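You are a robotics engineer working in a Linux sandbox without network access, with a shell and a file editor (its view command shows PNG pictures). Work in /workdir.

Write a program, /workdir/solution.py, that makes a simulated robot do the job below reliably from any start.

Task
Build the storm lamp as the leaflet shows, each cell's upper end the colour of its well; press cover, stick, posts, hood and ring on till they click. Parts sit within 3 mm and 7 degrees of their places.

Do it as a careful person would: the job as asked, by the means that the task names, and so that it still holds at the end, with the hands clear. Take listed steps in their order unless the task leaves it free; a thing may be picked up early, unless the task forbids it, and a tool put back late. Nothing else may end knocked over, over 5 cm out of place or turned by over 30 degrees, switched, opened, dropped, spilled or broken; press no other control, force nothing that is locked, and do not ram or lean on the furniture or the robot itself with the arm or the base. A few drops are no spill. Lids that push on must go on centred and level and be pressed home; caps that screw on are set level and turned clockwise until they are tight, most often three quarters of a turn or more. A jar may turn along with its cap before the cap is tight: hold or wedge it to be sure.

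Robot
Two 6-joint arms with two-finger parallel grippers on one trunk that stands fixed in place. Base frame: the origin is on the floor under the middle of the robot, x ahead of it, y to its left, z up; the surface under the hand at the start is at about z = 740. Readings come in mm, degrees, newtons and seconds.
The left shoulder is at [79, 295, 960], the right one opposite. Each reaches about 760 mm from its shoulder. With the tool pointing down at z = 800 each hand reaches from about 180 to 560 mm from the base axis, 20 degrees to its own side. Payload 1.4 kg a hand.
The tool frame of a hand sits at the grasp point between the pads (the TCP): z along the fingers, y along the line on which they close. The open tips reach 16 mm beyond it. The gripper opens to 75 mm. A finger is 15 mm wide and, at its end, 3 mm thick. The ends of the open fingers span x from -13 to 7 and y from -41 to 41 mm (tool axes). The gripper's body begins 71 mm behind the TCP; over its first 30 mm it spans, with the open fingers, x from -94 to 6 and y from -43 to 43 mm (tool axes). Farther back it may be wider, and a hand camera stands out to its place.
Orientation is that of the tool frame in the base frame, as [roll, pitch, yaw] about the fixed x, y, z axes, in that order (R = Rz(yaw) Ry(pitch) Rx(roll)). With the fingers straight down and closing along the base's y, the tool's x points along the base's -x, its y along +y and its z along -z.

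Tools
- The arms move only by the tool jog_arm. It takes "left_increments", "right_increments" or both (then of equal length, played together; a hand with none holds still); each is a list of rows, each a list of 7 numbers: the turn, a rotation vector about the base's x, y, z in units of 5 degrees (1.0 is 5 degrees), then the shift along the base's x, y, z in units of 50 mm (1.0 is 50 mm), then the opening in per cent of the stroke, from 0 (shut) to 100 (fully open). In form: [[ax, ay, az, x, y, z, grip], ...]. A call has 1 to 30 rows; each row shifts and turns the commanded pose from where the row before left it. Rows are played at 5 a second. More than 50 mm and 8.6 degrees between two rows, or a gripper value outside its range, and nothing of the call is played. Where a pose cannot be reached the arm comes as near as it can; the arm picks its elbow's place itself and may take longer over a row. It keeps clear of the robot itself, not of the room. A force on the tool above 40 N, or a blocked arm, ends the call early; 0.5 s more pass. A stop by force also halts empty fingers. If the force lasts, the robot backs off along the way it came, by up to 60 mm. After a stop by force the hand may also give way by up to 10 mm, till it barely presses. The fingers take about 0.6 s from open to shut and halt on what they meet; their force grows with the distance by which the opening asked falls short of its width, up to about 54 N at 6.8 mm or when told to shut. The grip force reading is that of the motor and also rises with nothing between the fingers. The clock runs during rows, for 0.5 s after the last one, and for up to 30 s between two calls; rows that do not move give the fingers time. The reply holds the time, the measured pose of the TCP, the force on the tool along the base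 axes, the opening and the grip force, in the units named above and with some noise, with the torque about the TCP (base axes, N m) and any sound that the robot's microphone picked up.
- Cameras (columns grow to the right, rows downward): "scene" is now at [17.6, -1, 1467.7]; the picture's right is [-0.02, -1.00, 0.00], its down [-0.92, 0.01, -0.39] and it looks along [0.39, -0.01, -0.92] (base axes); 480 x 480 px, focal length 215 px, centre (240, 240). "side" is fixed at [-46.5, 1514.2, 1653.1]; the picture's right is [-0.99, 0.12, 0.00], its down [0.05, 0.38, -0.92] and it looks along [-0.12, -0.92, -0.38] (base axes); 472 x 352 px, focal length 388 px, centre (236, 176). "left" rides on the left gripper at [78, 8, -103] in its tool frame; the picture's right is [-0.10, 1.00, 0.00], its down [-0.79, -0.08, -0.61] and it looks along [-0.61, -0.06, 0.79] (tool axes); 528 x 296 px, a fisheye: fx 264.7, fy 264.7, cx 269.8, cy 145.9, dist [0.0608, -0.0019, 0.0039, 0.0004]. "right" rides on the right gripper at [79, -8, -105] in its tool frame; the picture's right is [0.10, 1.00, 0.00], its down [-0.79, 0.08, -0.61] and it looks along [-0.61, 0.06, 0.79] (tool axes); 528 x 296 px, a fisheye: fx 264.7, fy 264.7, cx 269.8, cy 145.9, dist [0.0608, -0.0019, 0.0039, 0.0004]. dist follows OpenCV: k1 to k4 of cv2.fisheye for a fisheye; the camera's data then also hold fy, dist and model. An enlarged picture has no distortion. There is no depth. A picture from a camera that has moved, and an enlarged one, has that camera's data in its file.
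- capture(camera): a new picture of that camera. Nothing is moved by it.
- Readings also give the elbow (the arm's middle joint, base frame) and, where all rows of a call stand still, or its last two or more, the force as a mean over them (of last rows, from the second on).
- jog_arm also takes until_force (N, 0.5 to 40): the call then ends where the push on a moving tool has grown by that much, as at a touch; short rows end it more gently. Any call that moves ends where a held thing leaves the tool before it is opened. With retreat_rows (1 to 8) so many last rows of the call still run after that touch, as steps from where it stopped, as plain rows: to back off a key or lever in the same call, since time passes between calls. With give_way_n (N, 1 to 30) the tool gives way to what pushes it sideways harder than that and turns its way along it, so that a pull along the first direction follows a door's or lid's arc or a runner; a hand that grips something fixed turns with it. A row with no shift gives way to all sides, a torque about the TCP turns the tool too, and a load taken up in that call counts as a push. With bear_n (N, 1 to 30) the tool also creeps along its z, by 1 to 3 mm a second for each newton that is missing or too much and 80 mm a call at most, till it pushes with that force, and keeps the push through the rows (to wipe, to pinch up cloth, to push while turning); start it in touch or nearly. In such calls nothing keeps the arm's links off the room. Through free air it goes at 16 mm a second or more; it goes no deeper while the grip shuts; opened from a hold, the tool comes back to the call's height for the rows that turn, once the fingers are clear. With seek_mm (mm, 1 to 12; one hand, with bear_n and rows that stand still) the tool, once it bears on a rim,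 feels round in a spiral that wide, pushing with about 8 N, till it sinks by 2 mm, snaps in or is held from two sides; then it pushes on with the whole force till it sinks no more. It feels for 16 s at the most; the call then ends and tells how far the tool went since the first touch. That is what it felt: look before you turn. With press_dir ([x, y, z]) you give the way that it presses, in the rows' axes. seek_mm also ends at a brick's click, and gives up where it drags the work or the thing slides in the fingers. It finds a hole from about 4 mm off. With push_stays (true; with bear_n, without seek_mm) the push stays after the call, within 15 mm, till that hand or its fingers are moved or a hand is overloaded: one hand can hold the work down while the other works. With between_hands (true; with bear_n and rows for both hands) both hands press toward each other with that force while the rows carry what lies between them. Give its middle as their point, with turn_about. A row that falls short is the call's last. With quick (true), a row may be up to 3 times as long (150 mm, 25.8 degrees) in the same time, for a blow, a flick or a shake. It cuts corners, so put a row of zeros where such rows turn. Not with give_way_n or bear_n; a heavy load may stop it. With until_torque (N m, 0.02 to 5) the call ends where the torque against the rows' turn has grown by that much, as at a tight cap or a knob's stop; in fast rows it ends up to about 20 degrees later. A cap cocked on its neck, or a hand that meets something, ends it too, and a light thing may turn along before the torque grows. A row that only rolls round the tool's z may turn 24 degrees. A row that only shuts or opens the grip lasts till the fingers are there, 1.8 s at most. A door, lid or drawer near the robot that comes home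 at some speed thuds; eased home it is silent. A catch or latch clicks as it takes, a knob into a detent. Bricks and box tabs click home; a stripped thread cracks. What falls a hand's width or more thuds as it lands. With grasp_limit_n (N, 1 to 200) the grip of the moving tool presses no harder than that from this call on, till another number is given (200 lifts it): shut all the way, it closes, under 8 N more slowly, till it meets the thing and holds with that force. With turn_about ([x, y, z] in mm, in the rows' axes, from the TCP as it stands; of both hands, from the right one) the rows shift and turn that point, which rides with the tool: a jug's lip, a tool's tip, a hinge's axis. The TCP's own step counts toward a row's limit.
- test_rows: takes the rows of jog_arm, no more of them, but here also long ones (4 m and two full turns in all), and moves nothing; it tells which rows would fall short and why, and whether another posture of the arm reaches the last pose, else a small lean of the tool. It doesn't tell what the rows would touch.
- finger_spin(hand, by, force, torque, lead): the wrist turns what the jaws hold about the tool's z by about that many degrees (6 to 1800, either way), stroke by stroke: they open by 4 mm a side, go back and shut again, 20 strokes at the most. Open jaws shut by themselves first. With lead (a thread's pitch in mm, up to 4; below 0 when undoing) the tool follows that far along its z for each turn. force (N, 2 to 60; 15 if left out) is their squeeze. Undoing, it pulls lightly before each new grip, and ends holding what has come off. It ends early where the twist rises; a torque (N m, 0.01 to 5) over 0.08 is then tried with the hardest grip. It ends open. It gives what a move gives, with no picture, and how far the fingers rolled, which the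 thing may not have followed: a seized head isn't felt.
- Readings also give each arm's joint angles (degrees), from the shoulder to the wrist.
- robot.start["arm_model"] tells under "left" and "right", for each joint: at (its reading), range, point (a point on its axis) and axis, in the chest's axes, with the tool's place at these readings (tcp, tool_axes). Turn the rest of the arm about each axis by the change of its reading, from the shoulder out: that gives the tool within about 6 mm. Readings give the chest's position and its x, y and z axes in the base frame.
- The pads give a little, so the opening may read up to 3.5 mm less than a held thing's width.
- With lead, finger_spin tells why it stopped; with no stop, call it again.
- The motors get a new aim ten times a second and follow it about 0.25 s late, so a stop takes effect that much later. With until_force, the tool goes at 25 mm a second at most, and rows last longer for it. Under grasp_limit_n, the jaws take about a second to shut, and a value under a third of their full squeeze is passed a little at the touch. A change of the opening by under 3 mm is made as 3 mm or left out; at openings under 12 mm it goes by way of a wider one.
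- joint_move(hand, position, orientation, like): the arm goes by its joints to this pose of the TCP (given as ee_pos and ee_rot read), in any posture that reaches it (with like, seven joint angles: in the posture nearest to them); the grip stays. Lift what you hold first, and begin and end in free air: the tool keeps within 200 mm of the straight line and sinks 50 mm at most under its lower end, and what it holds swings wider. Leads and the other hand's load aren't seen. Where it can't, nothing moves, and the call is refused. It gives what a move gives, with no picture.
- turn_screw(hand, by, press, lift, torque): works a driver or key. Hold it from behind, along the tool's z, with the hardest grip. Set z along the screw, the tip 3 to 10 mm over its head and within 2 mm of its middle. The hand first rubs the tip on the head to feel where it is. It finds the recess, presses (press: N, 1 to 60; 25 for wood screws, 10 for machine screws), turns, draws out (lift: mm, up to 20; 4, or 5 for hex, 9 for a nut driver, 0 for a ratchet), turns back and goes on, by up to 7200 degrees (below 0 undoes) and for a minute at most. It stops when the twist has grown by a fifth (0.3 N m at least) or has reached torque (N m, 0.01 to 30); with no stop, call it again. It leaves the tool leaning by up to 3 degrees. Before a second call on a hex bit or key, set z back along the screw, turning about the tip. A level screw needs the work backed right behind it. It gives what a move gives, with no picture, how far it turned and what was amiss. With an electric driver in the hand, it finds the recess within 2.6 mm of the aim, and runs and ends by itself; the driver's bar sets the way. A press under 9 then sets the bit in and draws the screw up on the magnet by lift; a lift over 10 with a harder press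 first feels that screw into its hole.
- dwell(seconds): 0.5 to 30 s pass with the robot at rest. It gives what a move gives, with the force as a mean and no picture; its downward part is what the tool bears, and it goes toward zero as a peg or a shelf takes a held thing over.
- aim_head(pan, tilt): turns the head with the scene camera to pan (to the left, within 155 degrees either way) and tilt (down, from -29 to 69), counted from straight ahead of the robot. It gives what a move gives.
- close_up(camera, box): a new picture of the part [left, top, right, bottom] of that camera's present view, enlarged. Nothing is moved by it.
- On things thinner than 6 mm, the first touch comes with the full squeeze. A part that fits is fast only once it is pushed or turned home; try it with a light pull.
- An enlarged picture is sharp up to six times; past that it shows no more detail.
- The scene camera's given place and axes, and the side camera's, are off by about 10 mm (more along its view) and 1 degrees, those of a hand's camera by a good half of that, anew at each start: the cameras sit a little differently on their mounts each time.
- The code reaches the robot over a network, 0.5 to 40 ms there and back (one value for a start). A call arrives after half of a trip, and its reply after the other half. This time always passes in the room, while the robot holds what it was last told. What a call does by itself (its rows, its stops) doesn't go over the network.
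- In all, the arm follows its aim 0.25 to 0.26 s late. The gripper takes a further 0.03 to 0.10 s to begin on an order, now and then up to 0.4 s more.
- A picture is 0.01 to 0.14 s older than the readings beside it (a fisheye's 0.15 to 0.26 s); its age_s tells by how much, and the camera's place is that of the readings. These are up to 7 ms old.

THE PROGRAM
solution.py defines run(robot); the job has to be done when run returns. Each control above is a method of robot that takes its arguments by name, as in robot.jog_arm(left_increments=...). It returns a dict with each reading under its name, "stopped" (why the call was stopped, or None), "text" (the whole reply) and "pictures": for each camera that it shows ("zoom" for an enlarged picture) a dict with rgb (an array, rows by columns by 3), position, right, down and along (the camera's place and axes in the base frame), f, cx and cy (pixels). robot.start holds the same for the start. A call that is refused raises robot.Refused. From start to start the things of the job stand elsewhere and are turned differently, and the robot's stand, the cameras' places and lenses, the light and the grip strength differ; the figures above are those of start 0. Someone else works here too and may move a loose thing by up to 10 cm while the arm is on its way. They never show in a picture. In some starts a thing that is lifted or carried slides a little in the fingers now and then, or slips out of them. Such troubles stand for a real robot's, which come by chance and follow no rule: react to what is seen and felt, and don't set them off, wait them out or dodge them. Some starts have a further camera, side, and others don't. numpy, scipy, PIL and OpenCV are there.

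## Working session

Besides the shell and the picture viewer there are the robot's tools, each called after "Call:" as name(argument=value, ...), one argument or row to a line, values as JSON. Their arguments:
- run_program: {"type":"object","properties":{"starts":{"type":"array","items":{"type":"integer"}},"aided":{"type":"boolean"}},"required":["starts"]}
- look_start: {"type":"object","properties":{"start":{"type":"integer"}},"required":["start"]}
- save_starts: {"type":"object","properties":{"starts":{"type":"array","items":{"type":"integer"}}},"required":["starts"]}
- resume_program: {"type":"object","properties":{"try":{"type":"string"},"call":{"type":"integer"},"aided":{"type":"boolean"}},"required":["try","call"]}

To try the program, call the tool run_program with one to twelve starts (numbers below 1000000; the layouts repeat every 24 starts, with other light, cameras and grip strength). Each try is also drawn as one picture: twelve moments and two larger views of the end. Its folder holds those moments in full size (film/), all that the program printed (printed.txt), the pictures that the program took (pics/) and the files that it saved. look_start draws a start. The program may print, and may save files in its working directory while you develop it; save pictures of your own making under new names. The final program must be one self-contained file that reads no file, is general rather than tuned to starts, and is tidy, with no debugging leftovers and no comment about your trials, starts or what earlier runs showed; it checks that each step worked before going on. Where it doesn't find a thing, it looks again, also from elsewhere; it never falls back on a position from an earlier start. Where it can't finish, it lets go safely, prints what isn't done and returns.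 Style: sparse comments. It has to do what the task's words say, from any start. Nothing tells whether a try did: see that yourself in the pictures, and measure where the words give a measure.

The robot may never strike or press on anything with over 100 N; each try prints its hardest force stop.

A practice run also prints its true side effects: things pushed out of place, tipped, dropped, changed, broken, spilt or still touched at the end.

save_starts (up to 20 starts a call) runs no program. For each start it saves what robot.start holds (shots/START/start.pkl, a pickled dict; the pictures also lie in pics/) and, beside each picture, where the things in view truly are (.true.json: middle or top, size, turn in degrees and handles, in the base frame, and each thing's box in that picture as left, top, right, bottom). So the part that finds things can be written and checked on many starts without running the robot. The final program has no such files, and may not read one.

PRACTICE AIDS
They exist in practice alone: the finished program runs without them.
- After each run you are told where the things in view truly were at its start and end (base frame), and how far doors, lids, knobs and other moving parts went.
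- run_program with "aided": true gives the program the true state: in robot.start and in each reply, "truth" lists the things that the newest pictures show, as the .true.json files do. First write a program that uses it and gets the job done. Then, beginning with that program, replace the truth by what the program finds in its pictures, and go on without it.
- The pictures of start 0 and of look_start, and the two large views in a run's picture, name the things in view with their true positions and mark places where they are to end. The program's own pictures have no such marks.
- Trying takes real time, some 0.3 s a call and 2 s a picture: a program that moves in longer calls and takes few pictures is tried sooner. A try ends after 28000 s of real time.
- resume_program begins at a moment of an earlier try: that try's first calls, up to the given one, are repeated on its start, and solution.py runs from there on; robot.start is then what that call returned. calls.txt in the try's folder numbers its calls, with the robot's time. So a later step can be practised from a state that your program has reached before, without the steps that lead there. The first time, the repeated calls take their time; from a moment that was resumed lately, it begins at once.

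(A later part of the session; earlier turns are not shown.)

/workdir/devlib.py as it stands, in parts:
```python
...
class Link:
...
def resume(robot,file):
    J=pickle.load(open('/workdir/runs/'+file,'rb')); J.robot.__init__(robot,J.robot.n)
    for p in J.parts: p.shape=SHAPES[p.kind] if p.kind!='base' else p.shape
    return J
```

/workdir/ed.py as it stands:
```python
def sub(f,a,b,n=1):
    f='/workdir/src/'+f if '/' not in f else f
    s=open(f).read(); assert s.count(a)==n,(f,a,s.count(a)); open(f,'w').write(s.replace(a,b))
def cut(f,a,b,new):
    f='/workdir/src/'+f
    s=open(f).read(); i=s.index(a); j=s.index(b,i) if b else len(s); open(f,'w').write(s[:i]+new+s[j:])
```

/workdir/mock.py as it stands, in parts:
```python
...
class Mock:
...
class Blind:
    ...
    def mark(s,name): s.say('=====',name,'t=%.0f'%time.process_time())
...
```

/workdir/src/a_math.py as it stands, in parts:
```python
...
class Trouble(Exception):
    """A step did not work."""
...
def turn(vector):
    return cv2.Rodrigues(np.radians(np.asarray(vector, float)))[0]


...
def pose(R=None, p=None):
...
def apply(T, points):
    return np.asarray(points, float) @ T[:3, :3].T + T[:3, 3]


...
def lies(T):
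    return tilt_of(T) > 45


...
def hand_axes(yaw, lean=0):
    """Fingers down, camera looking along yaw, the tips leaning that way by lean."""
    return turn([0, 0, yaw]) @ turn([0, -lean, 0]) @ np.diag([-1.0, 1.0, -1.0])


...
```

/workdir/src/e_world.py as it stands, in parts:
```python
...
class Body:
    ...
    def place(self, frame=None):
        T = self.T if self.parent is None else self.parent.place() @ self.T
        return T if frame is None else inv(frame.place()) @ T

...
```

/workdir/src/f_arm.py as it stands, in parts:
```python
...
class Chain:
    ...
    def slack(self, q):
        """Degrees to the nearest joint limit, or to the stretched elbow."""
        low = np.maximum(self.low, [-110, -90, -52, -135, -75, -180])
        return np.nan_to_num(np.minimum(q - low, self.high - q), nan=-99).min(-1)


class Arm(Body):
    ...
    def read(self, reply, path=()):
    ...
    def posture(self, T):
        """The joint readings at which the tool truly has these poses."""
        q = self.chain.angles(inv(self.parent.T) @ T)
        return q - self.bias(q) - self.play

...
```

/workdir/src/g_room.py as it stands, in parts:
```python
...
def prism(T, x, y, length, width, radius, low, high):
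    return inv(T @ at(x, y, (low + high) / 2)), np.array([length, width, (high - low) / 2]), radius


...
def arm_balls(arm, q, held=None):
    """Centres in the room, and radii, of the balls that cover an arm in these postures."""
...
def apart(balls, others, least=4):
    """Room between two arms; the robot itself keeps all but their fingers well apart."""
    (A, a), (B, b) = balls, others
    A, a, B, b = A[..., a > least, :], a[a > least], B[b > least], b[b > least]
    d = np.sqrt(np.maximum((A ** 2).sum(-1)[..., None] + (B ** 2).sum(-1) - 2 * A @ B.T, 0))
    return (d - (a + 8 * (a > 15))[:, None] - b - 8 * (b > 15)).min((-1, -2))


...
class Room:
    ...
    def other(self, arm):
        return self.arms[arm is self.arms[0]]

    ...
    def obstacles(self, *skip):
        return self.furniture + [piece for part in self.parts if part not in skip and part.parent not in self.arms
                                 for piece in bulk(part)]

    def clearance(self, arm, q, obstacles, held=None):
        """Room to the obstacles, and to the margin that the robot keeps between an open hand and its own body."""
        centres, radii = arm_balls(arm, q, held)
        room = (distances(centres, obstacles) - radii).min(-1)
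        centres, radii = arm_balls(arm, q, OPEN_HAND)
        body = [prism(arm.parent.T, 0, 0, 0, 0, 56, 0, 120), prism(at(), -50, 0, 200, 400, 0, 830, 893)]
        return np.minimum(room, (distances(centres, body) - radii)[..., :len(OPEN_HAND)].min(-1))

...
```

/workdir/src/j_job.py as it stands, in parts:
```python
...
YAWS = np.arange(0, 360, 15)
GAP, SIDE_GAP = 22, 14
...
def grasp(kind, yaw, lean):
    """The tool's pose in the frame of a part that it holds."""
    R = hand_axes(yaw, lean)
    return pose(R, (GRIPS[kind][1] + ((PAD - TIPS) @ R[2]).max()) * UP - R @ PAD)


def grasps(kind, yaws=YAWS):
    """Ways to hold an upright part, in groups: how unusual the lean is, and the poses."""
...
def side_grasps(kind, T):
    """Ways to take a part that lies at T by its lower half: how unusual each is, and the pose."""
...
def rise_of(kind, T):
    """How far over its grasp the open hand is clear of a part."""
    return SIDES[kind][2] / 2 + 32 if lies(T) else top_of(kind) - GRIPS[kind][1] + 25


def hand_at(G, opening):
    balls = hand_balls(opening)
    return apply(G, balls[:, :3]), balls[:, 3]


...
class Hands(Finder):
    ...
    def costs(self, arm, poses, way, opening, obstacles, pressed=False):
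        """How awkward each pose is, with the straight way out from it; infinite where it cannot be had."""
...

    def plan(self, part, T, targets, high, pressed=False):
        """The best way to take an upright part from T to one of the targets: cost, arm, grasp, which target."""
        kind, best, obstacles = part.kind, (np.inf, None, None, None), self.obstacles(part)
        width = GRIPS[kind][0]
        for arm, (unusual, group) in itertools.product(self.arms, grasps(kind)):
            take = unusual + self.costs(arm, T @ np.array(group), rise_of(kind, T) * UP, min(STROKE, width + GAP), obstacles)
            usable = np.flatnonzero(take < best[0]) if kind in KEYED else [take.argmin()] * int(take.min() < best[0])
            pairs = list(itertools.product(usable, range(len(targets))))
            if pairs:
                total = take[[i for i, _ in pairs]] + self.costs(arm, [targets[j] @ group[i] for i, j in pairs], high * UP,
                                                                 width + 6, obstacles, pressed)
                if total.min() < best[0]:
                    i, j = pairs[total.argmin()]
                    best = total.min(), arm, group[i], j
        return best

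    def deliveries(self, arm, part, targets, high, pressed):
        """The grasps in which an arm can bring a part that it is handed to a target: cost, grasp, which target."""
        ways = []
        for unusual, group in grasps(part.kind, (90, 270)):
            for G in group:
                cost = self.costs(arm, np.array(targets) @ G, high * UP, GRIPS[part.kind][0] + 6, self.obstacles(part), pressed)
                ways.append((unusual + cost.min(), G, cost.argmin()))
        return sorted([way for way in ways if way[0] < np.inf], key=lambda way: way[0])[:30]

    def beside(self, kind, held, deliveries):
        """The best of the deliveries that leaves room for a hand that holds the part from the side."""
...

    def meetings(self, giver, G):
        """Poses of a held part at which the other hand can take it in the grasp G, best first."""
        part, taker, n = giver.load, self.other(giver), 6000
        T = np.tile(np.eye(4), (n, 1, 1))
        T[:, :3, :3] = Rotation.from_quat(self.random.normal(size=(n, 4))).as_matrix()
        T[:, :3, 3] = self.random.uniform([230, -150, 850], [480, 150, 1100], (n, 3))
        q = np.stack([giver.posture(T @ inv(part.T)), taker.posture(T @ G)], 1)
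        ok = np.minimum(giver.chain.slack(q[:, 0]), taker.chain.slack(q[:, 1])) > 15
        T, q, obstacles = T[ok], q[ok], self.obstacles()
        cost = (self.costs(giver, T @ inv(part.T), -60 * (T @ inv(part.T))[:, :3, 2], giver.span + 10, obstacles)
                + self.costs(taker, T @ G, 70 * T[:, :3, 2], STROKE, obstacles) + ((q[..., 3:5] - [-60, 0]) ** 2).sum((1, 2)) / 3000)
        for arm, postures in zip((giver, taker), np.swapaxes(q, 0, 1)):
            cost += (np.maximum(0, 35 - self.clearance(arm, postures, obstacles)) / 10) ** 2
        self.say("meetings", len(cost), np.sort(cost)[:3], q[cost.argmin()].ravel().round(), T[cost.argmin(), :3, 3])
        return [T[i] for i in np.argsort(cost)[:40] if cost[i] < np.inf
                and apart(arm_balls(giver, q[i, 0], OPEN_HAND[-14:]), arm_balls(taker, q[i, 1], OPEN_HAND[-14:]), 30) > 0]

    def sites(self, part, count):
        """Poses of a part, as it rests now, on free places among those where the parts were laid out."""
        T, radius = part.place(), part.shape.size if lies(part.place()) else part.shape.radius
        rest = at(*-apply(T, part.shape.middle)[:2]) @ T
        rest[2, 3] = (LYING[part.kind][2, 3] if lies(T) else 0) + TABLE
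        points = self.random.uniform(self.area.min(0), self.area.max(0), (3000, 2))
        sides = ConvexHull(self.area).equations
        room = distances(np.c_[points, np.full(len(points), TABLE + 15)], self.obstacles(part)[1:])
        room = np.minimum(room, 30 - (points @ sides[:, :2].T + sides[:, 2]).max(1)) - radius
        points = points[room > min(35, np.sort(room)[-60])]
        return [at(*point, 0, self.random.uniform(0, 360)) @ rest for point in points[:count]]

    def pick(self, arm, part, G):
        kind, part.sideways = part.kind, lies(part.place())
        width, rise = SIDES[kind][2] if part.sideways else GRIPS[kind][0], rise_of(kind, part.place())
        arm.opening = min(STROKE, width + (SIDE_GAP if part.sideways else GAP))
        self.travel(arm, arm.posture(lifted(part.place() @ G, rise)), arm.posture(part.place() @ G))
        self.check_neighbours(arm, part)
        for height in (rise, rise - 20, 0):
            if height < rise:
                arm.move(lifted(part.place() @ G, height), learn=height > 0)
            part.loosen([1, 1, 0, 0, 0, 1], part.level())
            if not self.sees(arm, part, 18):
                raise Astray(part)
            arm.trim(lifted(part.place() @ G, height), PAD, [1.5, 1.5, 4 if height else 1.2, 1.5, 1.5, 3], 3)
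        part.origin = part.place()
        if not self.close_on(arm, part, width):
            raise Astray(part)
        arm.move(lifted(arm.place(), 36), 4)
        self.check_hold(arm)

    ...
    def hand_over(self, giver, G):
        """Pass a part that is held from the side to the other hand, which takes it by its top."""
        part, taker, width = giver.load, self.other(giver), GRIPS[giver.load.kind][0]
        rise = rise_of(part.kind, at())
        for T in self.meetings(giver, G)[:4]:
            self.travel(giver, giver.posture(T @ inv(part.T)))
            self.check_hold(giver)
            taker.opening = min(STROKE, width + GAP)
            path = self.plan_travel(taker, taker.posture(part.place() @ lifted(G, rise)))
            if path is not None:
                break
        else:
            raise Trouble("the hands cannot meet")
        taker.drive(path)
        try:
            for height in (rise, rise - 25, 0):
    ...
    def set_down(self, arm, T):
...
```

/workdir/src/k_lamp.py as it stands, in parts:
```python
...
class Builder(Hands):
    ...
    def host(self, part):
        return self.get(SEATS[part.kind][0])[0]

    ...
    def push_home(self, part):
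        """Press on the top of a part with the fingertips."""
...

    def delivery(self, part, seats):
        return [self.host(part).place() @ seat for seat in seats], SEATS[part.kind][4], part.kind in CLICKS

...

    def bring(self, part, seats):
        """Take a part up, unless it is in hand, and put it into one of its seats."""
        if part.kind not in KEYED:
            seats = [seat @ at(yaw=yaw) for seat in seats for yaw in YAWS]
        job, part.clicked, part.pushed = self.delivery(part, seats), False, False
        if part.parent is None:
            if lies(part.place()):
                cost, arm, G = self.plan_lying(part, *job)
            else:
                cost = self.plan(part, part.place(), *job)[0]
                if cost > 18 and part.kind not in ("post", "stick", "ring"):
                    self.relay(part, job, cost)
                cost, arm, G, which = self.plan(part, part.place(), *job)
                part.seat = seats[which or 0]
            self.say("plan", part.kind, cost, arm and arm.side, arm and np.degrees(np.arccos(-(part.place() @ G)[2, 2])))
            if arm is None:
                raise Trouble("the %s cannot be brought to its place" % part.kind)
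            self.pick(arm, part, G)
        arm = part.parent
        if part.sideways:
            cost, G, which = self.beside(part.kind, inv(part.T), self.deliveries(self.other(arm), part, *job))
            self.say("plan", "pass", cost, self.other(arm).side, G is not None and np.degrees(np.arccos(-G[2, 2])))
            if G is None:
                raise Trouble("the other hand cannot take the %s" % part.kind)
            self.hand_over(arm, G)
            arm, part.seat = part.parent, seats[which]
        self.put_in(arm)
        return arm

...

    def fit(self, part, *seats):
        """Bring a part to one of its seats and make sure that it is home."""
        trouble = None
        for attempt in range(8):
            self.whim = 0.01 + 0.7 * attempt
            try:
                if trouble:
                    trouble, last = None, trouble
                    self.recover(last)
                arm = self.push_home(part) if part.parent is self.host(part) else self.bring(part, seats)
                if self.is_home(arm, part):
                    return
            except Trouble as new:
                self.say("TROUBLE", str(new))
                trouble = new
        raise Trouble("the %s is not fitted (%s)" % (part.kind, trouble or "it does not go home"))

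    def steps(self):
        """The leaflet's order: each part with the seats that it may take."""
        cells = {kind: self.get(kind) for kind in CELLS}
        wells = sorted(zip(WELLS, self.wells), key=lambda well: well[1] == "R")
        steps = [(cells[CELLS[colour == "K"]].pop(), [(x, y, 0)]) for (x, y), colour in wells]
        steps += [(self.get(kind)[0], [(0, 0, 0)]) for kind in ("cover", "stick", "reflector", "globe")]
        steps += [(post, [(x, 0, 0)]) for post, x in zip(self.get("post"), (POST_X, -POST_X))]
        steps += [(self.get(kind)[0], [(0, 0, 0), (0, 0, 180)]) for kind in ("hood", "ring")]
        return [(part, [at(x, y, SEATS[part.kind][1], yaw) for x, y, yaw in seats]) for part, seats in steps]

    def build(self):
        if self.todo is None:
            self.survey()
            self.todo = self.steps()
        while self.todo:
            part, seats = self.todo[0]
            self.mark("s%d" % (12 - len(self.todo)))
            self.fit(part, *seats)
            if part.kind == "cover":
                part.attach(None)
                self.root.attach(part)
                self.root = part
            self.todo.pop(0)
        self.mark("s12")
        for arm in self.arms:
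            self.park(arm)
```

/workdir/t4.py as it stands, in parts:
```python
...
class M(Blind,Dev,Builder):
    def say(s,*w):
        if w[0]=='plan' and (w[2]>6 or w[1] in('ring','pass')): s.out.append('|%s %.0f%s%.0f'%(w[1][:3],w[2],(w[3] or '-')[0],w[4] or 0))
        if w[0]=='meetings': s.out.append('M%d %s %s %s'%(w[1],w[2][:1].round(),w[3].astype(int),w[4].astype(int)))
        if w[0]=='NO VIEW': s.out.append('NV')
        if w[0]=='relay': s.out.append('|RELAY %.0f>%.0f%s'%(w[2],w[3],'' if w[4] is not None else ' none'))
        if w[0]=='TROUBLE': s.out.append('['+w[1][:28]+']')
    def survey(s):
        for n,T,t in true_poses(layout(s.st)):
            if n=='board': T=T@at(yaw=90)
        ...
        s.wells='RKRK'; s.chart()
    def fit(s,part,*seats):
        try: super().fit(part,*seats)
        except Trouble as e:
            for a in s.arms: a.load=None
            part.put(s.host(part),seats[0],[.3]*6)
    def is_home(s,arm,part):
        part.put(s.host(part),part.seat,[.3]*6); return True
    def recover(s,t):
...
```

```bash
cd /workdir && cat > t9.py <<'E'
from t4 import *
kind='ring'; T=at(400,0,740)@LYING[kind]
heading=np.degrees(np.arctan2(T[1,2],T[0,2]))
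for yaw in (0,180):
  for lean in (-20,-10,0,10,20,30,40):
    R=turn([0,0,heading])@hand_axes(yaw,lean); g=inv(T)@pose(R,apply(T,17.5*UP)-R@(PAD-3*UP))
    row=[]
    for ty in (90,270):
        for tl in (-20,-10,0,10,20,30,40):
            G=grasp(kind,ty,tl); row.append(min(apart(hand_at(G,o),hand_at(g,28),0) for o in (46,68)))
    print(yaw,lean,np.array(row).round().astype(int))
for st in (2,11,14,15):
    j=M(Link(Mock(st))); j.st=st; j.out=[]; j.survey(); p,=j.get('ring'); T=p.T
    un,gr=zip(*side_grasps(kind,T))
    for a in j.arms:
        c=un+j.costs(a,T@np.array(gr),42*UP,34,j.obstacles(p)[1:]); i=np.argsort(c)[:4]
        print(st,a.side,(c<99).sum(),[(round(c[k],1),round(gr[k][2,2],2),round(gr[k][2,0],2)) for k in i])
E
OMP_NUM_THREADS=1 python t9.py | sed 's/np.float64//g'
```

```text
0 -20 [-51 -42 -35 -22  -4   3   3   3   4 -12 -19 -33 -51 -64]
0 -10 [-44 -34 -21  -2   6   6   7   6   5   3 -11 -21 -33 -51]
0 0 [-33 -18  -1   6   7   9   9   7   6   5   5 -12 -23 -33]
0 10 [-15   1   8   8  10  11  11   9   8   7   8   5 -12 -26]
0 20 [  2  10  10  11  12  12  12  11  10   9  10  10   5 -14]
0 30 [11 11 10 12 12 12 12 12 12 10 11 11 11  4]
0 40 [12 12 12 13 13 13 12 12 12 12 12 12 12 12]
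180 -20 [ 13  13  12  12  12  12  12  12  12  12  13  13   3 -22]
180 -10 [ -4  13  12  12  12  13  13  12  12  12  13   1 -23 -47]
180 0 [-28  -8  13  13  13  13  13  13  13  13  -1 -24 -47 -61]
180 10 [-50 -32 -11  11  14  14  14  14  14  -3 -26 -48 -56 -48]
180 20 [-48 -54 -36 -14   8  14  14  14  -5 -29 -48 -52 -47 -43]
180 30 [-69 -50 -57 -39 -17   4  14  -7 -30 -49 -49 -45 -45 -45]
180 40 [-53 -69 -53 -61 -42 -21   1 -31 -48 -46 -44 -46 -40 -55]
2 left 18 [((0.3), (0.01), (1.0)), ((0.3), (0.18), (0.98)), ((0.5), (-0.16), (0.99)), ((0.7), (0.01), (1.0))]
2 right 14 [((0.3), (0.01), (1.0)), ((0.5), (-0.16), (0.99)), ((0.7), (0.01), (1.0)), ((0.9), (-0.17), (0.99))]
11 left 12 [((0.7), (0.51), (-0.86)), ((0.8), (0.35), (-0.94)), ((1.1), (0.51), (-0.86)), ((1.2), (0.65), (-0.76))]
11 right 13 [((0.1), (0.35), (-0.94)), ((0.3), (0.51), (-0.86)), ((0.5), (0.35), (-0.94)), ((0.7), (0.35), (-0.94))]
14 left 0 [((inf), (0.35), (-0.94)), ((inf), (0.35), (-0.94)), ((inf), (0.35), (-0.94)), ((inf), (0.34), (-0.94))]
14 right 5 [((0.9), (0.65), (-0.76)), ((1.4), (0.65), (-0.76)), ((2.6), (0.65), (-0.76)), ((3.1), (0.51), (-0.86))]
15 left 3 [((1.0), (-0.33), (0.94)), ((1.3), (-0.33), (0.94)), ((4.8), (-0.33), (0.94)), ((inf), (0.35), (-0.94))]
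15 right 13 [((0.5), (0.01), (1.0)), ((0.6), (-0.16), (0.99)), ((0.8), (0.01), (1.0)), ((1.0), (-0.17), (0.99))]
```

```bash
cd /workdir && cat > t9.py <<'E'
from t4 import *
class N(M):
    def plan_lying(s,part,*job):
        for a in s.arms:
            d=s.deliveries(a,part,*job)
            print(s.st,a.side,len(d),[(round(c),round(np.degrees(np.arcsin(G[1,2]))),round(np.degrees(np.arcsin(G[0,2])))) for c,G,w in d[:16:2]])
        T=job[0][0]; print('seat',T[:3,3])
        sys.exit()
j=N(Link(Mock(int(sys.argv[1])))); j.st=int(sys.argv[1]); j.out=[]; j.build()
E
for s in 11 14 15 2 17; do OMP_NUM_THREADS=1 python t9.py $s; done
```

```text
11 left 30 [(2, -10, -15), (3, 20, 0), (3, -30, 0), (4, 20, 14), (6, -40, 11), (6, 30, 13), (7, 0, -30), (7, 40, 0)]
11 right 30 [(1, -20, 0), (2, -10, 0), (2, -10, 15), (3, 0, -15), (3, -30, 0), (4, -20, 14), (4, -30, -13), (6, 40, 0)]
seat [358.99 -52.1  916.  ]
14 left 14 [(9, -40, -11), (10, -20, -28), (10, -30, -26), (11, -50, 0), (11, 40, 23), (11, -50, -10), (13, -50, -19)]
14 right 30 [(3, -20, 14), (4, 30, 0), (6, 10, -29), (6, -30, 13), (7, -40, -11), (7, -20, 28), (7, -40, 0), (9, 40, -11)]
seat [490. -60. 916.]
15 left 30 [(3, -10, -15), (4, -20, -14), (4, 30, 0), (6, 40, 0), (6, 30, 13), (7, 0, -30), (8, -10, -29), (8, -10, 29)]
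15 right 30 [(1, 10, 0), (1, 20, 0), (2, 10, -15), (3, 20, 14), (3, 20, -14), (3, 0, 15), (4, 30, 0), (4, -30, -13)]
seat [367.99 -65.9  916.  ]
2 left 30 [(1, -10, 0), (1, 20, 0), (2, 10, -15), (3, 0, -15), (3, -20, 14), (3, -30, 0), (4, 20, 14), (4, 30, 13)]
2 right 30 [(1, -10, 0), (1, 20, 0), (2, 10, 15), (3, 0, -15), (3, -30, 0), (3, -20, -14), (4, -30, 13), (4, 20, -14)]
seat [289.98   2.   916.  ]
17 left 14 [(10, -30, 26), (11, -10, 29), (12, -40, 23), (12, -20, 28), (13, -30, 26), (13, 30, -26), (14, 0, 30)]
17 right 18 [(8, -30, -13), (9, 20, 28), (10, -40, -11), (10, 30, 26), (10, 50, 0), (11, 10, 29), (11, -40, -23), (11, 50, 10)]
seat [543.21 -42.02 916.  ]
```

```bash
cd /workdir && python - <<'E'
from ed import *
cut('j_job.py','    def plan(self','    def deliveries','''    def takes(self, part, T):
        """The ways to take a part that rests at T, best first: cost, arm, grasp."""
        kind, ways = part.kind, []
        options = side_grasps(kind, T) if lies(T) else [(unusual, G) for unusual, group in grasps(kind) for G in group]
        unusual, group = zip(*options)
        obstacles = self.obstacles(part)
        if lies(T):
            obstacles[0] = prism(at(), 500, 0, 1500, 1500, 0, 500, TABLE - 5)
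        for arm in self.arms:
            costs = unusual + self.costs(arm, T @ np.array(group), rise_of(kind, T) * UP, opening_for(kind, T), obstacles)
            ways += [(cost, arm, G) for cost, G in zip(costs, group) if cost < np.inf]
        return sorted(ways, key=lambda way: way[0])

    def plan(self, part, T, targets, high, pressed):
        """The best way to take a part from T towards one of the targets: cost, arm, grasp, which target."""
        kind, best, takes = part.kind, (np.inf, None, None, None), self.takes(part, T)
        if lies(T):
            passed = {arm: self.deliveries(self.other(arm), part, targets, high, pressed) for arm in self.arms}
        obstacles, tried = self.obstacles(part), set()
        for first, arm, G in takes:
            if first > best[0]:
                break
            if lies(T):
                second, _, which = self.beside(kind, G, passed[arm])
            elif kind in KEYED or (arm, round(G[2, 2], 3), round(G[2, 0], 3)) not in tried:
                tried.add((arm, round(G[2, 2], 3), round(G[2, 0], 3)))
                costs = self.costs(arm, np.array(targets) @ G, high * UP, GRIPS[kind][0] + 6, obstacles, pressed)
                second, which = costs.min(), costs.argmin()
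            else:
                continue
            best = min(best, (first + second, arm, G, which), key=lambda way: way[0])
        return best

''')
cut('j_job.py','    def plan_lying(','    def sites','''    def meetings(self, giver, G):
        """Poses of a held part at which the other hand can take it in the grasp G, best first."""
        part, taker, side = giver.load, self.other(giver), np.sign(giver.parent.T[1, 3])
        q = self.random.uniform([-80, -50, -30, -115, -60, -100], [10, 40, 55, -20, 60, 100], (40000, 6)) * [side, 1, 1, 1, 1, 1]
        T = giver.parent.T @ giver.chain.pose(q) @ part.T
        T = T[((T[:, :3, 3] > [230, -150, 850]) & (T[:, :3, 3] < [480, 150, 1100])).all(1)]
        T = T[taker.chain.slack(taker.posture(T @ G)) > 15][:400]
        tools, obstacles = (T @ inv(part.T), T @ G), self.obstacles()
        cost = (self.costs(giver, tools[0], -60 * tools[0][:, :3, 2], giver.span + 10, obstacles)
                + self.costs(taker, tools[1], 70 * T[:, :3, 2], STROKE, obstacles))
        q = giver.posture(tools[0]), taker.posture(tools[1])
        for arm, postures in zip((giver, taker), q):
            cost += (np.maximum(0, 35 - self.clearance(arm, postures, obstacles)) / 10) ** 2
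            cost += ((postures[:, 3:5] - [-60, 0]) ** 2).sum(1) / 3000
        self.say("meetings", len(cost), np.sort(cost)[:3], np.r_[q[0][cost.argmin()], q[1][cost.argmin()]].round(), T[cost.argmin(), :3, 3])
        return [T[i] for i in np.argsort(cost)[:40] if cost[i] < np.inf
                and apart(arm_balls(giver, q[0][i]), arm_balls(taker, q[1][i]), 30) > 0]

''')
sub('j_job.py','def hand_at(','''def opening_for(kind, T):
    return min(STROKE, SIDES[kind][2] + SIDE_GAP if lies(T) else GRIPS[kind][0] + GAP)


def hand_at(''')
sub('j_job.py','arm.opening = min(STROKE, width + (SIDE_GAP if part.sideways else GAP))','arm.opening = opening_for(kind, part.place())')
sub('j_job.py','taker.opening = min(STROKE, width + GAP)','taker.opening = opening_for(part.kind, at())')
open('src/j_job.py','a').write('''
    def relay(self, part, judge):
        """Set a part down elsewhere if it is much easier to go on from there."""
        direct, takes = judge(part.place()), self.takes(part, part.place())
        if direct < 12 or not takes:
            return
        _, arm, G = takes[0]
        sites = self.sites(part, 200)
        first = self.costs(arm, np.array(sites) @ G, 40 * UP, opening_for(part.kind, sites[0]), self.obstacles(part)[1:])
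        cost, i = min((first[i] / 2 + judge(sites[i]), i) for i in np.argsort(first)[:15])
        self.say("relay", part.kind, direct, cost, sites[i][:3, 3])
        if cost < direct - 8:
            self.pick(arm, part, G)
            self.set_down(arm, sites[i])
''')
cut('k_lamp.py','    def delivery(','        arm = part.parent\n','''    def bring(self, part, seats):
        """Take a part up, unless it is in hand, and put it into one of its seats."""
        if part.kind not in KEYED:
            seats = [seat @ at(yaw=yaw) for seat in seats for yaw in YAWS]
        job = [self.host(part).place() @ seat for seat in seats], SEATS[part.kind][4], part.kind in CLICKS
        part.clicked = part.pushed = False
        if part.parent is None:
            if part.place()[2, 3] < TABLE + 4 or lies(part.place()):
                self.relay(part, lambda T: self.plan(part, T, *job)[0])
            cost, arm, G, which = self.plan(part, part.place(), *job)
            self.say("plan", part.kind, cost, arm and arm.side, arm and np.degrees(np.arccos(-(part.place() @ G)[2, 2])))
            if arm is None:
                raise Trouble("the %s cannot be brought to its place" % part.kind)
            part.seat = seats[which]
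            self.pick(arm, part, G)
''')
cut('k_lamp.py','    def fit(self','    def steps','''    def persist(self, work, failure):
        """Try a piece of work until it tells that it is done, setting things right in between."""
        trouble = None
        for attempt in range(8):
            self.whim = 0.01 + 0.7 * attempt
            try:
                if trouble:
                    trouble, last = None, trouble
                    self.recover(last)
                if work():
                    return
            except Trouble as new:
                self.say("TROUBLE", str(new))
                trouble = new
        raise Trouble("%s (%s)" % (failure, trouble or "it does not go home"))

    def fit(self, part, seats):
        """Bring a part to one of its seats, or press it further, and tell whether it is home."""
        arm = self.push_home(part) if part.parent is self.host(part) else self.bring(part, seats)
        return self.is_home(arm, part)

    def make_way(self, part, height):
        """Move a late part, whose seat is this high over the base, out from behind the lamp that is to be."""
        seats = [self.root.place() @ at(z=height, yaw=yaw) for yaw in (0, 180)]

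        def judge(T):
            self.furniture += [prism(self.root.place(), 0, 0, 0, 0, 48, 0, height - 14)]
            cost = self.plan(part, T, seats, SEATS[part.kind][4], True)[0]
            self.furniture.pop()
            return cost

        self.relay(part, judge)
        return True

''')
sub('k_lamp.py','''            self.todo = self.steps()
''','''            self.todo = self.steps()
            self.mark("surveyed")
        if len(self.todo) == 12:
            height = SEATS["cover"][1]
            for part in self.get("hood") + self.get("ring"):
                height += SEATS[part.kind][1]
                self.persist(lambda: self.make_way(part, height), "the %s is not moved" % part.kind)
''')
sub('k_lamp.py','self.fit(part, *seats)','self.persist(lambda: self.fit(part, seats), "the %s is not fitted" % part.kind)')
s=open('t4.py').read()
a=s.index('    def fit('); b=s.index('    def is_home')
s=s[:a]+"    def persist(s,work,f):\n        try: super().persist(work,f)\n        except Trouble as e: s.out.append('FAIL')\n"+s[b:]
open('t4.py','w').write(s)
E
(OMP_NUM_THREADS=1 python t4.py 0 1 2 3 4 5 6 7 8 9 10 11 > /tmp/a.txt 2>&1 &
OMP_NUM_THREADS=1 python t4.py 12 13 14 15 16 17 18 19 20 21 22 23 > /tmp/b.txt 2>&1; wait); cat /tmp/a.txt /tmp/b.txt | tr -s ' ' | cut -c1-260
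```

```text
0 [273. 5.] |cov 6l10 |sti 6l40 |rin 11l13 |pas 8r20 M400 [1.] [-56 -5 26 -68 -31 -42 46 -45 51 -64 21 33] [235 -53 981] 21s
1 [303. -6.] |rin 10l19 |pas 1r20 M164 [2.] [ 2 3 53 -42 -56 64 69 5 30 -89 8 26] [236 144 907] 37s
2 [290. 2.] |rin inf-0 [the ring cannot be brought t] |rin 12l16 |pas 1r20 M64 [3.] [-42 27 -24 -47 -37 100 9 -48 49 -83 36 28] [ 365 -147 1099] 18s
3 [ 277. -161.] |rin 3l21 |pas 2r20 M194 [2.] [-11 4 43 -48 -49 69 71 1 36 -93 -12 16] [270 104 909] 13s
4 [299. -9.] |sti 6l40 |rin 7l31 |pas 6r40 M179 [2.] [-37 11 9 -34 -42 85 66 -40 52 -82 -17 15] [ 267 -32 1002] 30s
5 [502. -60.] |pos 7l40 |rin 4l10 |pas 4r30 M76 [3.] [-35 6 13 -38 -51 93 64 -42 46 -75 -12 12] [ 262 -27 1042] 13s
6 [ 390. -110.] |rin 1l0 |pas 1r10 M123 [2.] [-30 -13 25 -51 -37 99 61 -32 42 -85 -4 33] [ 290 25 1074] 17s
7 [428. -65.] |rin 2l0 |pas 1r20 M70 [3.] [-31 -13 25 -51 -36 99 56 -36 51 -98 6 34] [ 290 25 1074] 15s
8 [349. -56.] |rin 2l13 |pas 1r20 M151 [2.] [-31 13 5 -53 -43 84 52 -33 53 -98 -13 30] [ 361 -44 1044] 17s
9 [311. -8.] |rin 2l20 |pas 1r20 M181 [2.] [-48 -40 42 -75 -17 -33 41 -19 26 -70 51 50] [ 255 57 1089] 36s
10 [422. -94.] |RELAY 13>2 |rin 2l20 |pas 1r20 M166 [1.] [-37 -45 43 -67 -39 -39 56 -23 30 -76 28 35] [ 231 78 1086] 36s
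11 [359. -52.] |RELAY inf>2 |rin 1l10 |pas 1r20 M132 [2.] [-30 -13 25 -51 -37 99 62 -31 41 -84 -5 33] [ 291 23 1072] 66s
12 [435. -48.] |rin 3l21 |pas 2r20 M180 [2.] [ -8 16 37 -38 -54 70 61 7 23 -77 2 0] [276 108 904] 19s
13 [403. -92.] |rin 3l40 |pas 1r10 M66 [3.] [-55 -45 52 -83 3 -27 33 3 15 -51 56 -95] [ 259 75 1071] 24s
14 [490. -60.] |RELAY inf>4 |pos 7l40 |rin 4l20 |pas 4r30 M72 [2.] [-40 -32 44 -90 -46 -31 45 -31 31 -68 36 36] [ 249 19 1093] 21s
15 [368. -66.] |RELAY inf>2 |rin 2l20 |pas 1r20 M170 [1.] [-57 -10 11 -56 -32 -46 38 -60 53 -77 32 25] [ 231 -49 1098] 16s
16 [ 384. -112.] |rin 8l31 |pas 6r33 M110 [3.] [-34 26 -25 -39 -39 98 40 -28 34 -80 -9 40] [ 406 -98 1093] 30s
17 [543. -42.] |RELAY 18>10 |sti 8l40 |pos 8r40 |pos 6l30 |RELAY 17>10 |rin 17l41 |pas 10r50 M121 [2.] [ 4 33 30 -38 -58 50 63 22 18 -94 -5 8] [320 147 859] 19s
18 [292. 17.] |red 8l50 |rin 1r20 |pas 1l20 M97 [2.] [ 39 -23 41 -93 55 39 -53 -33 30 -61 -13 -34] [ 261 5 1082] 36s
19 [449. -57.] |RELAY 12>2 |sti 6l40 |rin 2l10 |pas 2r20 M135 [2.] [-20 -15 41 -46 -50 92 69 -18 37 -82 -7 16] [ 248 72 1003] 48s
20 [414. -40.] |red 6l50 |rin 2l20 |pas 1r20 M156 [2.] [ -59 -18 44 -101 -28 -45 45 -60 53 -65 22 45] [ 236 -67 1048] 40s
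21 [319. -6.] |RELAY 13>5 |rin 8l31 |pas 6r30 M213 [2.] [-18 4 32 -37 -45 66 74 -5 38 -90 -22 11] [267 80 940] 32s
22 [377. 7.] |rin 8l31 |pas 7r30 M242 [2.] [ 2 3 53 -42 -56 64 69 12 16 -72 4 17] [236 140 905] 16s
23 [535. -53.] |sti 8l40 |pos 7r40 |rin 11l0 |pas 10r40 M178 [1.] [-37 -45 43 -67 -39 -39 57 -23 28 -75 27 34] [ 232 74 1083] 9s
```

```bash
cd /workdir && python - <<'E'
from ed import *
sub('j_job.py','key=lambda way: way[0])[:30]','key=lambda way: way[0])')
sub('j_job.py','if direct < 12 or not takes','if direct < 11 or not takes')
sub('j_job.py','if cost < direct - 8:','if cost < direct - 6:')
sub('k_lamp.py','0, 0, 0, 0, 48, 0, height - 14)','0, 0, 0, 0, 54, 0, height - 14)')
open('devlib.py','a').write('''
class J(Dev,Builder): pass
def go(robot,ck=None):
    j=resume(robot,ck) if ck else J(Link(robot))
    try: j.build(); print('DONE',j.robot.n)
    except Trouble as e: print('FAILED',j.robot.n,e)
    print('troubles:',[l.strip()[:70] for l in open('log.txt') if 'TROUBLE' in l][:6])
''')
E
cat > solution.py <<'E'
import sys; sys.path.insert(0,'/workdir')
from devlib import *
def run(robot):
    go(robot)
E
OMP_NUM_THREADS=1 python t4.py 2 | cut -c1-200
```

```text
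2 [290.   2.] |RELAY inf>1 |rin 1r0 |pas 1l10 M156 [2.] [ 38  21 -12 -36  42 -93 -39 -42  46 -76  -6 -28] [ 337   80 1060] 19s
```

Call:
run_program(
  starts=[1,5,11],
)

```text
start 1: the program ran to its end; ended at 1144 s after 716 calls; force stops 0; side effects: none; picture: runs/027_start1/film.png
truly, at the start (base frame, mm): lamp base middle [302.0, -6.0, 757.0], turned -102.0 degrees; lamp cell middle [418.0, -82.0, 765.0], turned -8.0 degrees; lamp cell middle [270.0, 259.0, 765.0], turned -40.0 degrees; lamp cell middle [221.0, 99.0, 770.0], turned 90.0 degrees; lamp cell middle [286.0, 99.0, 770.0], turned 90.0 degrees; reflector middle [416.0, -373.0, 753.0], turned -30.0 degrees; clear globe middle [200.0, -358.0, 784.0], turned -33.0 degrees; cell cover middle [247.0, -174.0, 770.0], turned -150.0 degrees; light stick middle [421.0, 179.0, 781.0], turned -90.0 degrees; guard post middle [356.0, 179.0, 798.0], turned -90.0 degrees; guard post middle [356.0, 99.0, 798.0], turned -90.0 degrees; lamp hood middle [394.0, -224.0, 756.0], turned -9.0 degrees; carrying ring middle [375.0, 320.0, 748.0], turned -133.0 degrees; lamp parts board middle [321.0, 139.0, 749.0], turned -90.0 degrees; storm lamp leaflet middle [574.0, 2.0, 873.0], turned -90.0 degrees; cross divider middle [262.0, 485.0, 782.0], turned -90.0 degrees
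truly, at the end (base frame, mm): lamp base middle [299.0, -6.0, 757.0], turned -102.0 degrees; lamp cell middle [285.0, 15.0, 771.0], turned 86.0 degrees; lamp cell middle [314.0, -29.0, 771.0], turned -81.0 degrees; lamp cell middle [321.0, 7.0, 771.0], turned 46.0 degrees; clear globe middle [300.0, -7.0, 851.0], turned -105.0 degrees; cell cover middle [300.0, -6.0, 796.0], turned -102.0 degrees; light stick middle [300.0, -7.0, 850.0], turned 153.0 degrees; guard post middle [308.0, 32.0, 856.0], turned -178.0 degrees; guard post middle [291.0, -45.0, 856.0], turned -163.0 degrees; lamp hood middle [300.0, -6.0, 912.0], turned -103.0 degrees; carrying ring middle [375.0, 320.0, 748.0], turned -133.0 degrees; lamp parts board middle [321.0, 139.0, 749.0], turned -90.0 degrees; storm lamp leaflet middle [574.0, 2.0, 873.0], turned -90.0 degrees; cross divider middle [314.0, 485.0, 782.0], turned -90.0 degrees; cross divider middle [262.0, 485.0, 782.0], turned -90.0 degrees; short mould wall middle [370.0, 485.0, 771.0], turned -90.0 degrees
FAILED 716 the ring is not fitted (the ring cannot be brought to its place)
troubles: ['643 TROUBLE the right arm was stopped', '712 TROUBLE the ring cannot be brought to its place', '714 TROUBLE the ring cannot be brought to its place', '715 TROUBLE the ring cannot be brought to its place', '716 TROUBLE the ring cannot be brought to its place', '716 TROUBLE the ring cannot be brought to its place']

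start 5: the program crashed; ended at 1339 s after 837 calls; force stops 0; side effects: sl ring is still touched; picture: runs/027_start5/film.png
truly, at the start (base frame, mm): lamp base middle [501.0, -60.0, 757.0], turned -87.0 degrees; lamp cell middle [371.0, -30.0, 765.0], turned -120.0 degrees; lamp cell middle [511.0, 301.0, 765.0], turned -34.0 degrees; lamp cell middle [363.0, 66.0, 770.0], turned 87.0 degrees; lamp cell middle [428.0, 62.0, 770.0], turned 87.0 degrees; reflector middle [461.0, -384.0, 753.0], turned -162.0 degrees; clear globe middle [586.0, -309.0, 784.0], turned 178.0 degrees; cell cover middle [372.0, -223.0, 770.0], turned -109.0 degrees; light stick middle [567.0, 134.0, 781.0], turned -93.0 degrees; guard post middle [502.0, 138.0, 798.0], turned -93.0 degrees; guard post middle [498.0, 58.0, 798.0], turned -93.0 degrees; lamp hood middle [540.0, -195.0, 756.0], turned -40.0 degrees; carrying ring middle [416.0, 250.0, 748.0], turned -53.0 degrees; lamp parts board middle [465.0, 100.0, 749.0], turned -93.0 degrees; cross divider middle [360.0, 435.0, 782.0], turned -90.0 degrees; cross divider middle [412.0, 435.0, 782.0], turned -90.0 degrees
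truly, at the end (base frame, mm): lamp base middle [500.0, -61.0, 757.0], turned -88.0 degrees; lamp cell middle [482.0, -44.0, 771.0], turned 89.0 degrees; lamp cell middle [520.0, -79.0, 771.0], turned -130.0 degrees; lamp cell middle [484.0, -81.0, 771.0], turned 58.0 degrees; lamp cell middle [519.0, -42.0, 771.0], turned 104.0 degrees; clear globe middle [501.0, -62.0, 851.0], turned -149.0 degrees; cell cover middle [501.0, -61.0, 796.0], turned -88.0 degrees; light stick middle [501.0, -61.0, 850.0], turned -148.0 degrees; guard post middle [500.0, -22.0, 856.0], turned -133.0 degrees; guard post middle [503.0, -101.0, 856.0], turned -42.0 degrees; lamp hood middle [501.0, -61.0, 912.0], turned -88.0 degrees; carrying ring middle [320.0, -128.0, 1069.0], turned -42.0 degrees; cross divider middle [360.0, 435.0, 782.0], turned -90.0 degrees; cross divider middle [412.0, 435.0, 782.0], turned -90.0 degrees; cross divider middle [464.0, 435.0, 782.0], turned -90.0 degrees; short mould wall middle [520.0, 435.0, 771.0], turned -90.0 degrees
Traceback (most recent call last):
  File "solution.py", line 4, in run
    go(robot)
    ~~^^^^^^^
  File "/workdir/devlib.py", line 47, in go
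    try: j.build(); print('DONE',j.robot.n)
         ~~~~~~~^^
  File "/tmp/_lamp_1000.py", line 2046, in build
    self.persist(lambda: self.fit(part, seats), "the %s is not fitted" % part.kind)
    ~~~~~~~~~~~~^^^^^^^^^^^^^^^^^^^^^^^^^^^^^^^^^^^^^^^^^^^^^^^^^^^^^^^^^^^^^^^^^^^
  File "/tmp/_lamp_1000.py", line 1997, in persist
    self.recover(last)
    ~~~~~~~~~~~~^^^^^^
  File "/tmp/_lamp_1000.py", line 1971, in recover
    self.put_back(arm)
    ~~~~~~~~~~~~~^^^^^
  File "/tmp/_lamp_1000.py", line 1983, in put_back
    return self.set_down(arm, T)
           ~~~~~~~~~~~~~^^^^^^^^
  File "/tmp/_lamp_1000.py", line 1731, in set_down
    self.travel(arm, arm.posture(aim(36)), arm.posture(aim(0)))
    ~~~~~~~~~~~^^^^^^^^^^^^^^^^^^^^^^^^^^^^^^^^^^^^^^^^^^^^^^^^
  File "/tmp/_lamp_1000.py", line 1078, in travel
    path = self.plan_travel(arm, goal)
  File "/tmp/_lamp_1000.py", line 1053, in plan_travel
    for count, corners in enumerate(self.routes(arm, goal)):
                          ~~~~~~~~~^^^^^^^^^^^^^^^^^^^^^^^^
  File "/tmp/_lamp_1000.py", line 1042, in routes
    yield from sorted(ways, key=lambda way: even_path(arm.chain, way, 100)[1])
               ~~~~~~^^^^^^^^^^^^^^^^^^^^^^^^^^^^^^^^^^^^^^^^^^^^^^^^^^^^^^^^^
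  File "/tmp/_lamp_1000.py", line 1042, in <lambda>
    yield from sorted(ways, key=lambda way: even_path(arm.chain, way, 100)[1])
                                            ~~~~~~~~~^^^^^^^^^^^^^^^^^^^^^
  File "/tmp/_lamp_1000.py", line 977, in even_path
    t = np.linspace(0, 1, int(1.3 * s[-1] / pace) + 4)
                          ~~~^^^^^^^^^^^^^^^^^^^^
ValueError: cannot convert float NaN to integer

start 11: the program crashed; ended at 1546 s after 997 calls; force stops 0; side effects: sl ring is still touched; picture: runs/027_start11/film.png
truly, at the start (base frame, mm): lamp base middle [358.0, -52.0, 757.0], turned -96.0 degrees; lamp cell middle [272.0, 261.0, 765.0], turned -11.0 degrees; lamp cell middle [365.0, 224.0, 765.0], turned -4.0 degrees; lamp cell middle [265.0, 70.0, 770.0], turned 90.0 degrees; lamp cell middle [330.0, 70.0, 770.0], turned 90.0 degrees; reflector middle [455.0, -347.0, 753.0], turned 146.0 degrees; clear globe middle [356.0, -361.0, 784.0], turned -103.0 degrees; cell cover middle [266.0, -185.0, 770.0], turned -136.0 degrees; light stick middle [465.0, 150.0, 781.0], turned -90.0 degrees; guard post middle [400.0, 150.0, 798.0], turned -90.0 degrees; guard post middle [400.0, 70.0, 798.0], turned -90.0 degrees; lamp hood middle [447.0, -189.0, 756.0], turned -88.0 degrees; carrying ring middle [469.0, -13.0, 748.0], turned 103.0 degrees; lamp parts board middle [365.0, 110.0, 749.0], turned -90.0 degrees; storm lamp leaflet middle [624.0, -48.0, 873.0], turned -90.0 degrees; cross divider middle [312.0, 435.0, 782.0], turned -90.0 degrees
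truly, at the end (base frame, mm): lamp base middle [358.0, -51.0, 757.0], turned -95.0 degrees; lamp cell middle [376.0, -72.0, 771.0], turned 0.0 degrees; lamp cell middle [342.0, -31.0, 771.0], turned -69.0 degrees; lamp cell middle [339.0, -69.0, 771.0], turned 114.0 degrees; lamp cell middle [379.0, -35.0, 771.0], turned 71.0 degrees; reflector middle [359.0, -51.0, 819.0], turned -144.0 degrees; clear globe middle [358.0, -52.0, 851.0], turned -49.0 degrees; cell cover middle [359.0, -52.0, 796.0], turned -95.0 degrees; light stick middle [359.0, -51.0, 850.0], turned -141.0 degrees; guard post middle [362.0, -12.0, 856.0], turned -155.0 degrees; guard post middle [355.0, -91.0, 856.0], turned -139.0 degrees; lamp hood middle [359.0, -52.0, 912.0], turned -95.0 degrees; carrying ring middle [456.0, -18.0, 778.0], turned -2.0 degrees; lamp parts board middle [365.0, 110.0, 749.0], turned -90.0 degrees; storm lamp leaflet middle [624.0, -48.0, 873.0], turned -90.0 degrees; skimming bowl leaflet middle [626.0, -485.0, 873.0], turned 90.0 degrees
Traceback (most recent call last):
  File "solution.py", line 4, in run
    go(robot)
    ~~^^^^^^^
  File "/workdir/devlib.py", line 47, in go
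    try: j.build(); print('DONE',j.robot.n)
         ~~~~~~~^^
  File "/tmp/_lamp_1000.py", line 2046, in build
    self.persist(lambda: self.fit(part, seats), "the %s is not fitted" % part.kind)
    ~~~~~~~~~~~~^^^^^^^^^^^^^^^^^^^^^^^^^^^^^^^^^^^^^^^^^^^^^^^^^^^^^^^^^^^^^^^^^^^
  File "/tmp/_lamp_1000.py", line 1997, in persist
    self.recover(last)
    ~~~~~~~~~~~~^^^^^^
  File "/tmp/_lamp_1000.py", line 1971, in recover
    self.put_back(arm)
    ~~~~~~~~~~~~~^^^^^
  File "/tmp/_lamp_1000.py", line 1983, in put_back
    return self.set_down(arm, T)
           ~~~~~~~~~~~~~^^^^^^^^
  File "/tmp/_lamp_1000.py", line 1731, in set_down
    self.travel(arm, arm.posture(aim(36)), arm.posture(aim(0)))
    ~~~~~~~~~~~^^^^^^^^^^^^^^^^^^^^^^^^^^^^^^^^^^^^^^^^^^^^^^^^
  File "/tmp/_lamp_1000.py", line 1078, in travel
    path = self.plan_travel(arm, goal)
  File "/tmp/_lamp_1000.py", line 1053, in plan_travel
    for count, corners in enumerate(self.routes(arm, goal)):
                          ~~~~~~~~~^^^^^^^^^^^^^^^^^^^^^^^^
  File "/tmp/_lamp_1000.py", line 1042, in routes
    yield from sorted(ways, key=lambda way: even_path(arm.chain, way, 100)[1])
               ~~~~~~^^^^^^^^^^^^^^^^^^^^^^^^^^^^^^^^^^^^^^^^^^^^^^^^^^^^^^^^^
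  File "/tmp/_lamp_1000.py", line 1042, in <lambda>
    yield from sorted(ways, key=lambda way: even_path(arm.chain, way, 100)[1])
                                            ~~~~~~~~~^^^^^^^^^^^^^^^^^^^^^
  File "/tmp/_lamp_1000.py", line 977, in even_path
    t = np.linspace(0, 1, int(1.3 * s[-1] / pace) + 4)
                          ~~~^^^^^^^^^^^^^^^^^^^^
ValueError: cannot convert float NaN to integer
```

```bash
cd /workdir
for s in 1 5 11; do echo "== $s"; ls runs/027_start$s/*.pkl | xargs -n1 basename | tr '\n' ' '; echo; grep -E "TROUBLE|plan |relay|stuck|meetings|survey|find|TEST" runs/027_start$s/log.txt | cut -c1-170; done
```

```text
== 1
ck_s0_69.pkl ck_s10_641.pkl ck_s11_712.pkl ck_s1_125.pkl ck_s2_175.pkl ck_s3_223.pkl ck_s4_322.pkl ck_s5_379.pkl ck_s6_426.pkl ck_s7_479.pkl ck_s8_532.pkl ck_s9_589.pkl ck_surveyed_69.pkl 
55 survey [('hood', np.float64(0.45)), ('red cell', np.float64(0.51)), ('base', np.float64(0.52)), ('ring', np.float64(0.42)), ('black cell', np.float64(0.26)), ('board',
69 ===== surveyed t=83
69 plan black cell 0.12 left 10.00
125 plan black cell 0.30 right 0.00
175 plan red cell 0.20 left 0.02
223 plan red cell 0.69 right 9.96
276 stuck at 20.70
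322 plan cover 0.62 right 10.02
364 stuck at 2.50
379 plan stick 6.04 left 39.97
426 plan reflector 2.58 right 40.00
479 plan globe 2.69 right 10.10
513 stuck at 0.00
532 plan post 0.47 left 10.01
589 plan post 2.12 left 20.01
641 plan hood 3.61 right 0.08
643 TROUBLE the right arm was stopped
644 plan hood 5.03 right 0.08
696 stuck at 4.50
712 plan ring inf None None
712 TROUBLE the ring cannot be brought to its place
714 plan ring inf None None
714 TROUBLE the ring cannot be brought to its place
715 plan ring inf None None
715 TROUBLE the ring cannot be brought to its place
716 plan ring inf None None
716 TROUBLE the ring cannot be brought to its place
716 plan ring inf None None
716 TROUBLE the ring cannot be brought to its place
716 plan ring inf None None
716 TROUBLE the ring cannot be brought to its place
716 plan ring inf None None
716 TROUBLE the ring cannot be brought to its place
716 plan ring inf None None
716 TROUBLE the ring cannot be brought to its place
== 5
ck_s0_62.pkl ck_s10_728.pkl ck_s11_792.pkl ck_s1_127.pkl ck_s2_182.pkl ck_s3_274.pkl ck_s4_403.pkl ck_s5_446.pkl ck_s6_493.pkl ck_s7_555.pkl ck_s8_598.pkl ck_s9_669.pkl ck_surveyed_62.pkl 
53 survey [('red cell', np.float64(0.49)), ('black cell', np.float64(0.4)), ('black cell', np.float64(0.36)), ('base', np.float64(0.52)), ('board', np.float64(0.56)), ('c
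62 ===== surveyed t=83
62 plan black cell 0.51 right 20.00
127 plan black cell 0.02 right 10.02
182 plan red cell 2.62 left 40.03
195 TROUBLE the red cell is not where it should be
201 find red cell (np.float64(513.3021377481546), np.float64(300.33560209782456)) 0.57
204 plan red cell 3.40 left 40.06
274 plan red cell 0.53 right 9.97
294 TROUBLE the red cell is not where it should be
299 find red cell (np.float64(468.9005994590924), np.float64(-46.6716899237177)) 0.44
304 plan red cell 5.38 right 25.41
325 plan pass 2.37 left 30.00
325 meetings 111 [2.1 2.2 2.5] [ 36. -36.  35. -58.  48.  51. -65. -34.  43. -91.  -2. -13.] [ 233.9  -57.1 1084.1]
403 plan cover 1.44 right 20.11
446 plan stick 6.07 left 30.19
493 plan reflector 1.07 right 20.00
555 plan globe 2.58 right 39.94
598 plan post 3.55 right 30.14
669 plan post 6.36 left 30.20
728 plan hood 2.13 right 20.08
792 plan ring 4.52 left 10.00
808 plan pass 4.19 right 30.00
808 meetings 90 [2.6 2.6 2.7] [-38.  34. -21. -38. -58.  86.  39. -46.  46. -71.  -1.  27.] [ 336.6 -125.7 1047.8]
835 TROUBLE the ring sits badly in the fingers
== 11
ck_s0_88.pkl ck_s10_900.pkl ck_s11_945.pkl ck_s1_134.pkl ck_s2_209.pkl ck_s3_258.pkl ck_s4_583.pkl ck_s5_622.pkl ck_s6_692.pkl ck_s7_741.pkl ck_s8_781.pkl ck_s9_854.pkl ck_surveyed_64.pkl 
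53 survey [('base', np.float64(0.49)), ('black cell', np.float64(0.4)), ('cover', np.float64(0.39)), ('globe', np.float64(0.62)), ('black cell', np.float64(0.34)), ('ring
64 ===== surveyed t=80
64 relay ring inf 1.32 [ 253.7 -111.2  754.1]
80 TROUBLE the ring is not where it should be
85 find ring (np.float64(464.9433125256942), np.float64(-8.497839218608702)) 0.38
88 plan black cell 0.02 right 10.00
134 plan black cell 0.17 left 10.00
140 TROUBLE the black cell is not where it should be
144 find black cell (np.float64(331.8532633870739), np.float64(73.69748284648219)) 0.33
147 plan black cell 0.22 left 9.82
209 plan red cell 0.29 left 10.01
250 stuck at 0.00
258 plan red cell 1.42 left 9.98
309 stuck at 0.00
354 stuck at 0.00
397 stuck at 0.00
423 stuck at 0.00
468 stuck at 0.00
508 stuck at 0.00
512 TROUBLE the red cell does not go in
523 plan red cell 1.88 left 9.83
583 plan cover 0.74 right 9.98
622 plan stick 2.56 left 0.08
692 plan reflector 2.67 right 40.00
741 plan globe 0.03 right 9.94
781 plan post 1.14 left 20.04
854 plan post 0.97 left 10.07
900 plan hood 0.22 right 10.10
945 plan ring 1.75 left 21.48
967 plan pass 0.64 right 10.00
967 meetings 374 [1.1 1.2 1.2] [-49. -26.  27. -57. -26. -51.  63. -40.  45. -83.   4.  42.] [ 243.7   20.9 1078.8]
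989 TROUBLE the ring was not handed over
```

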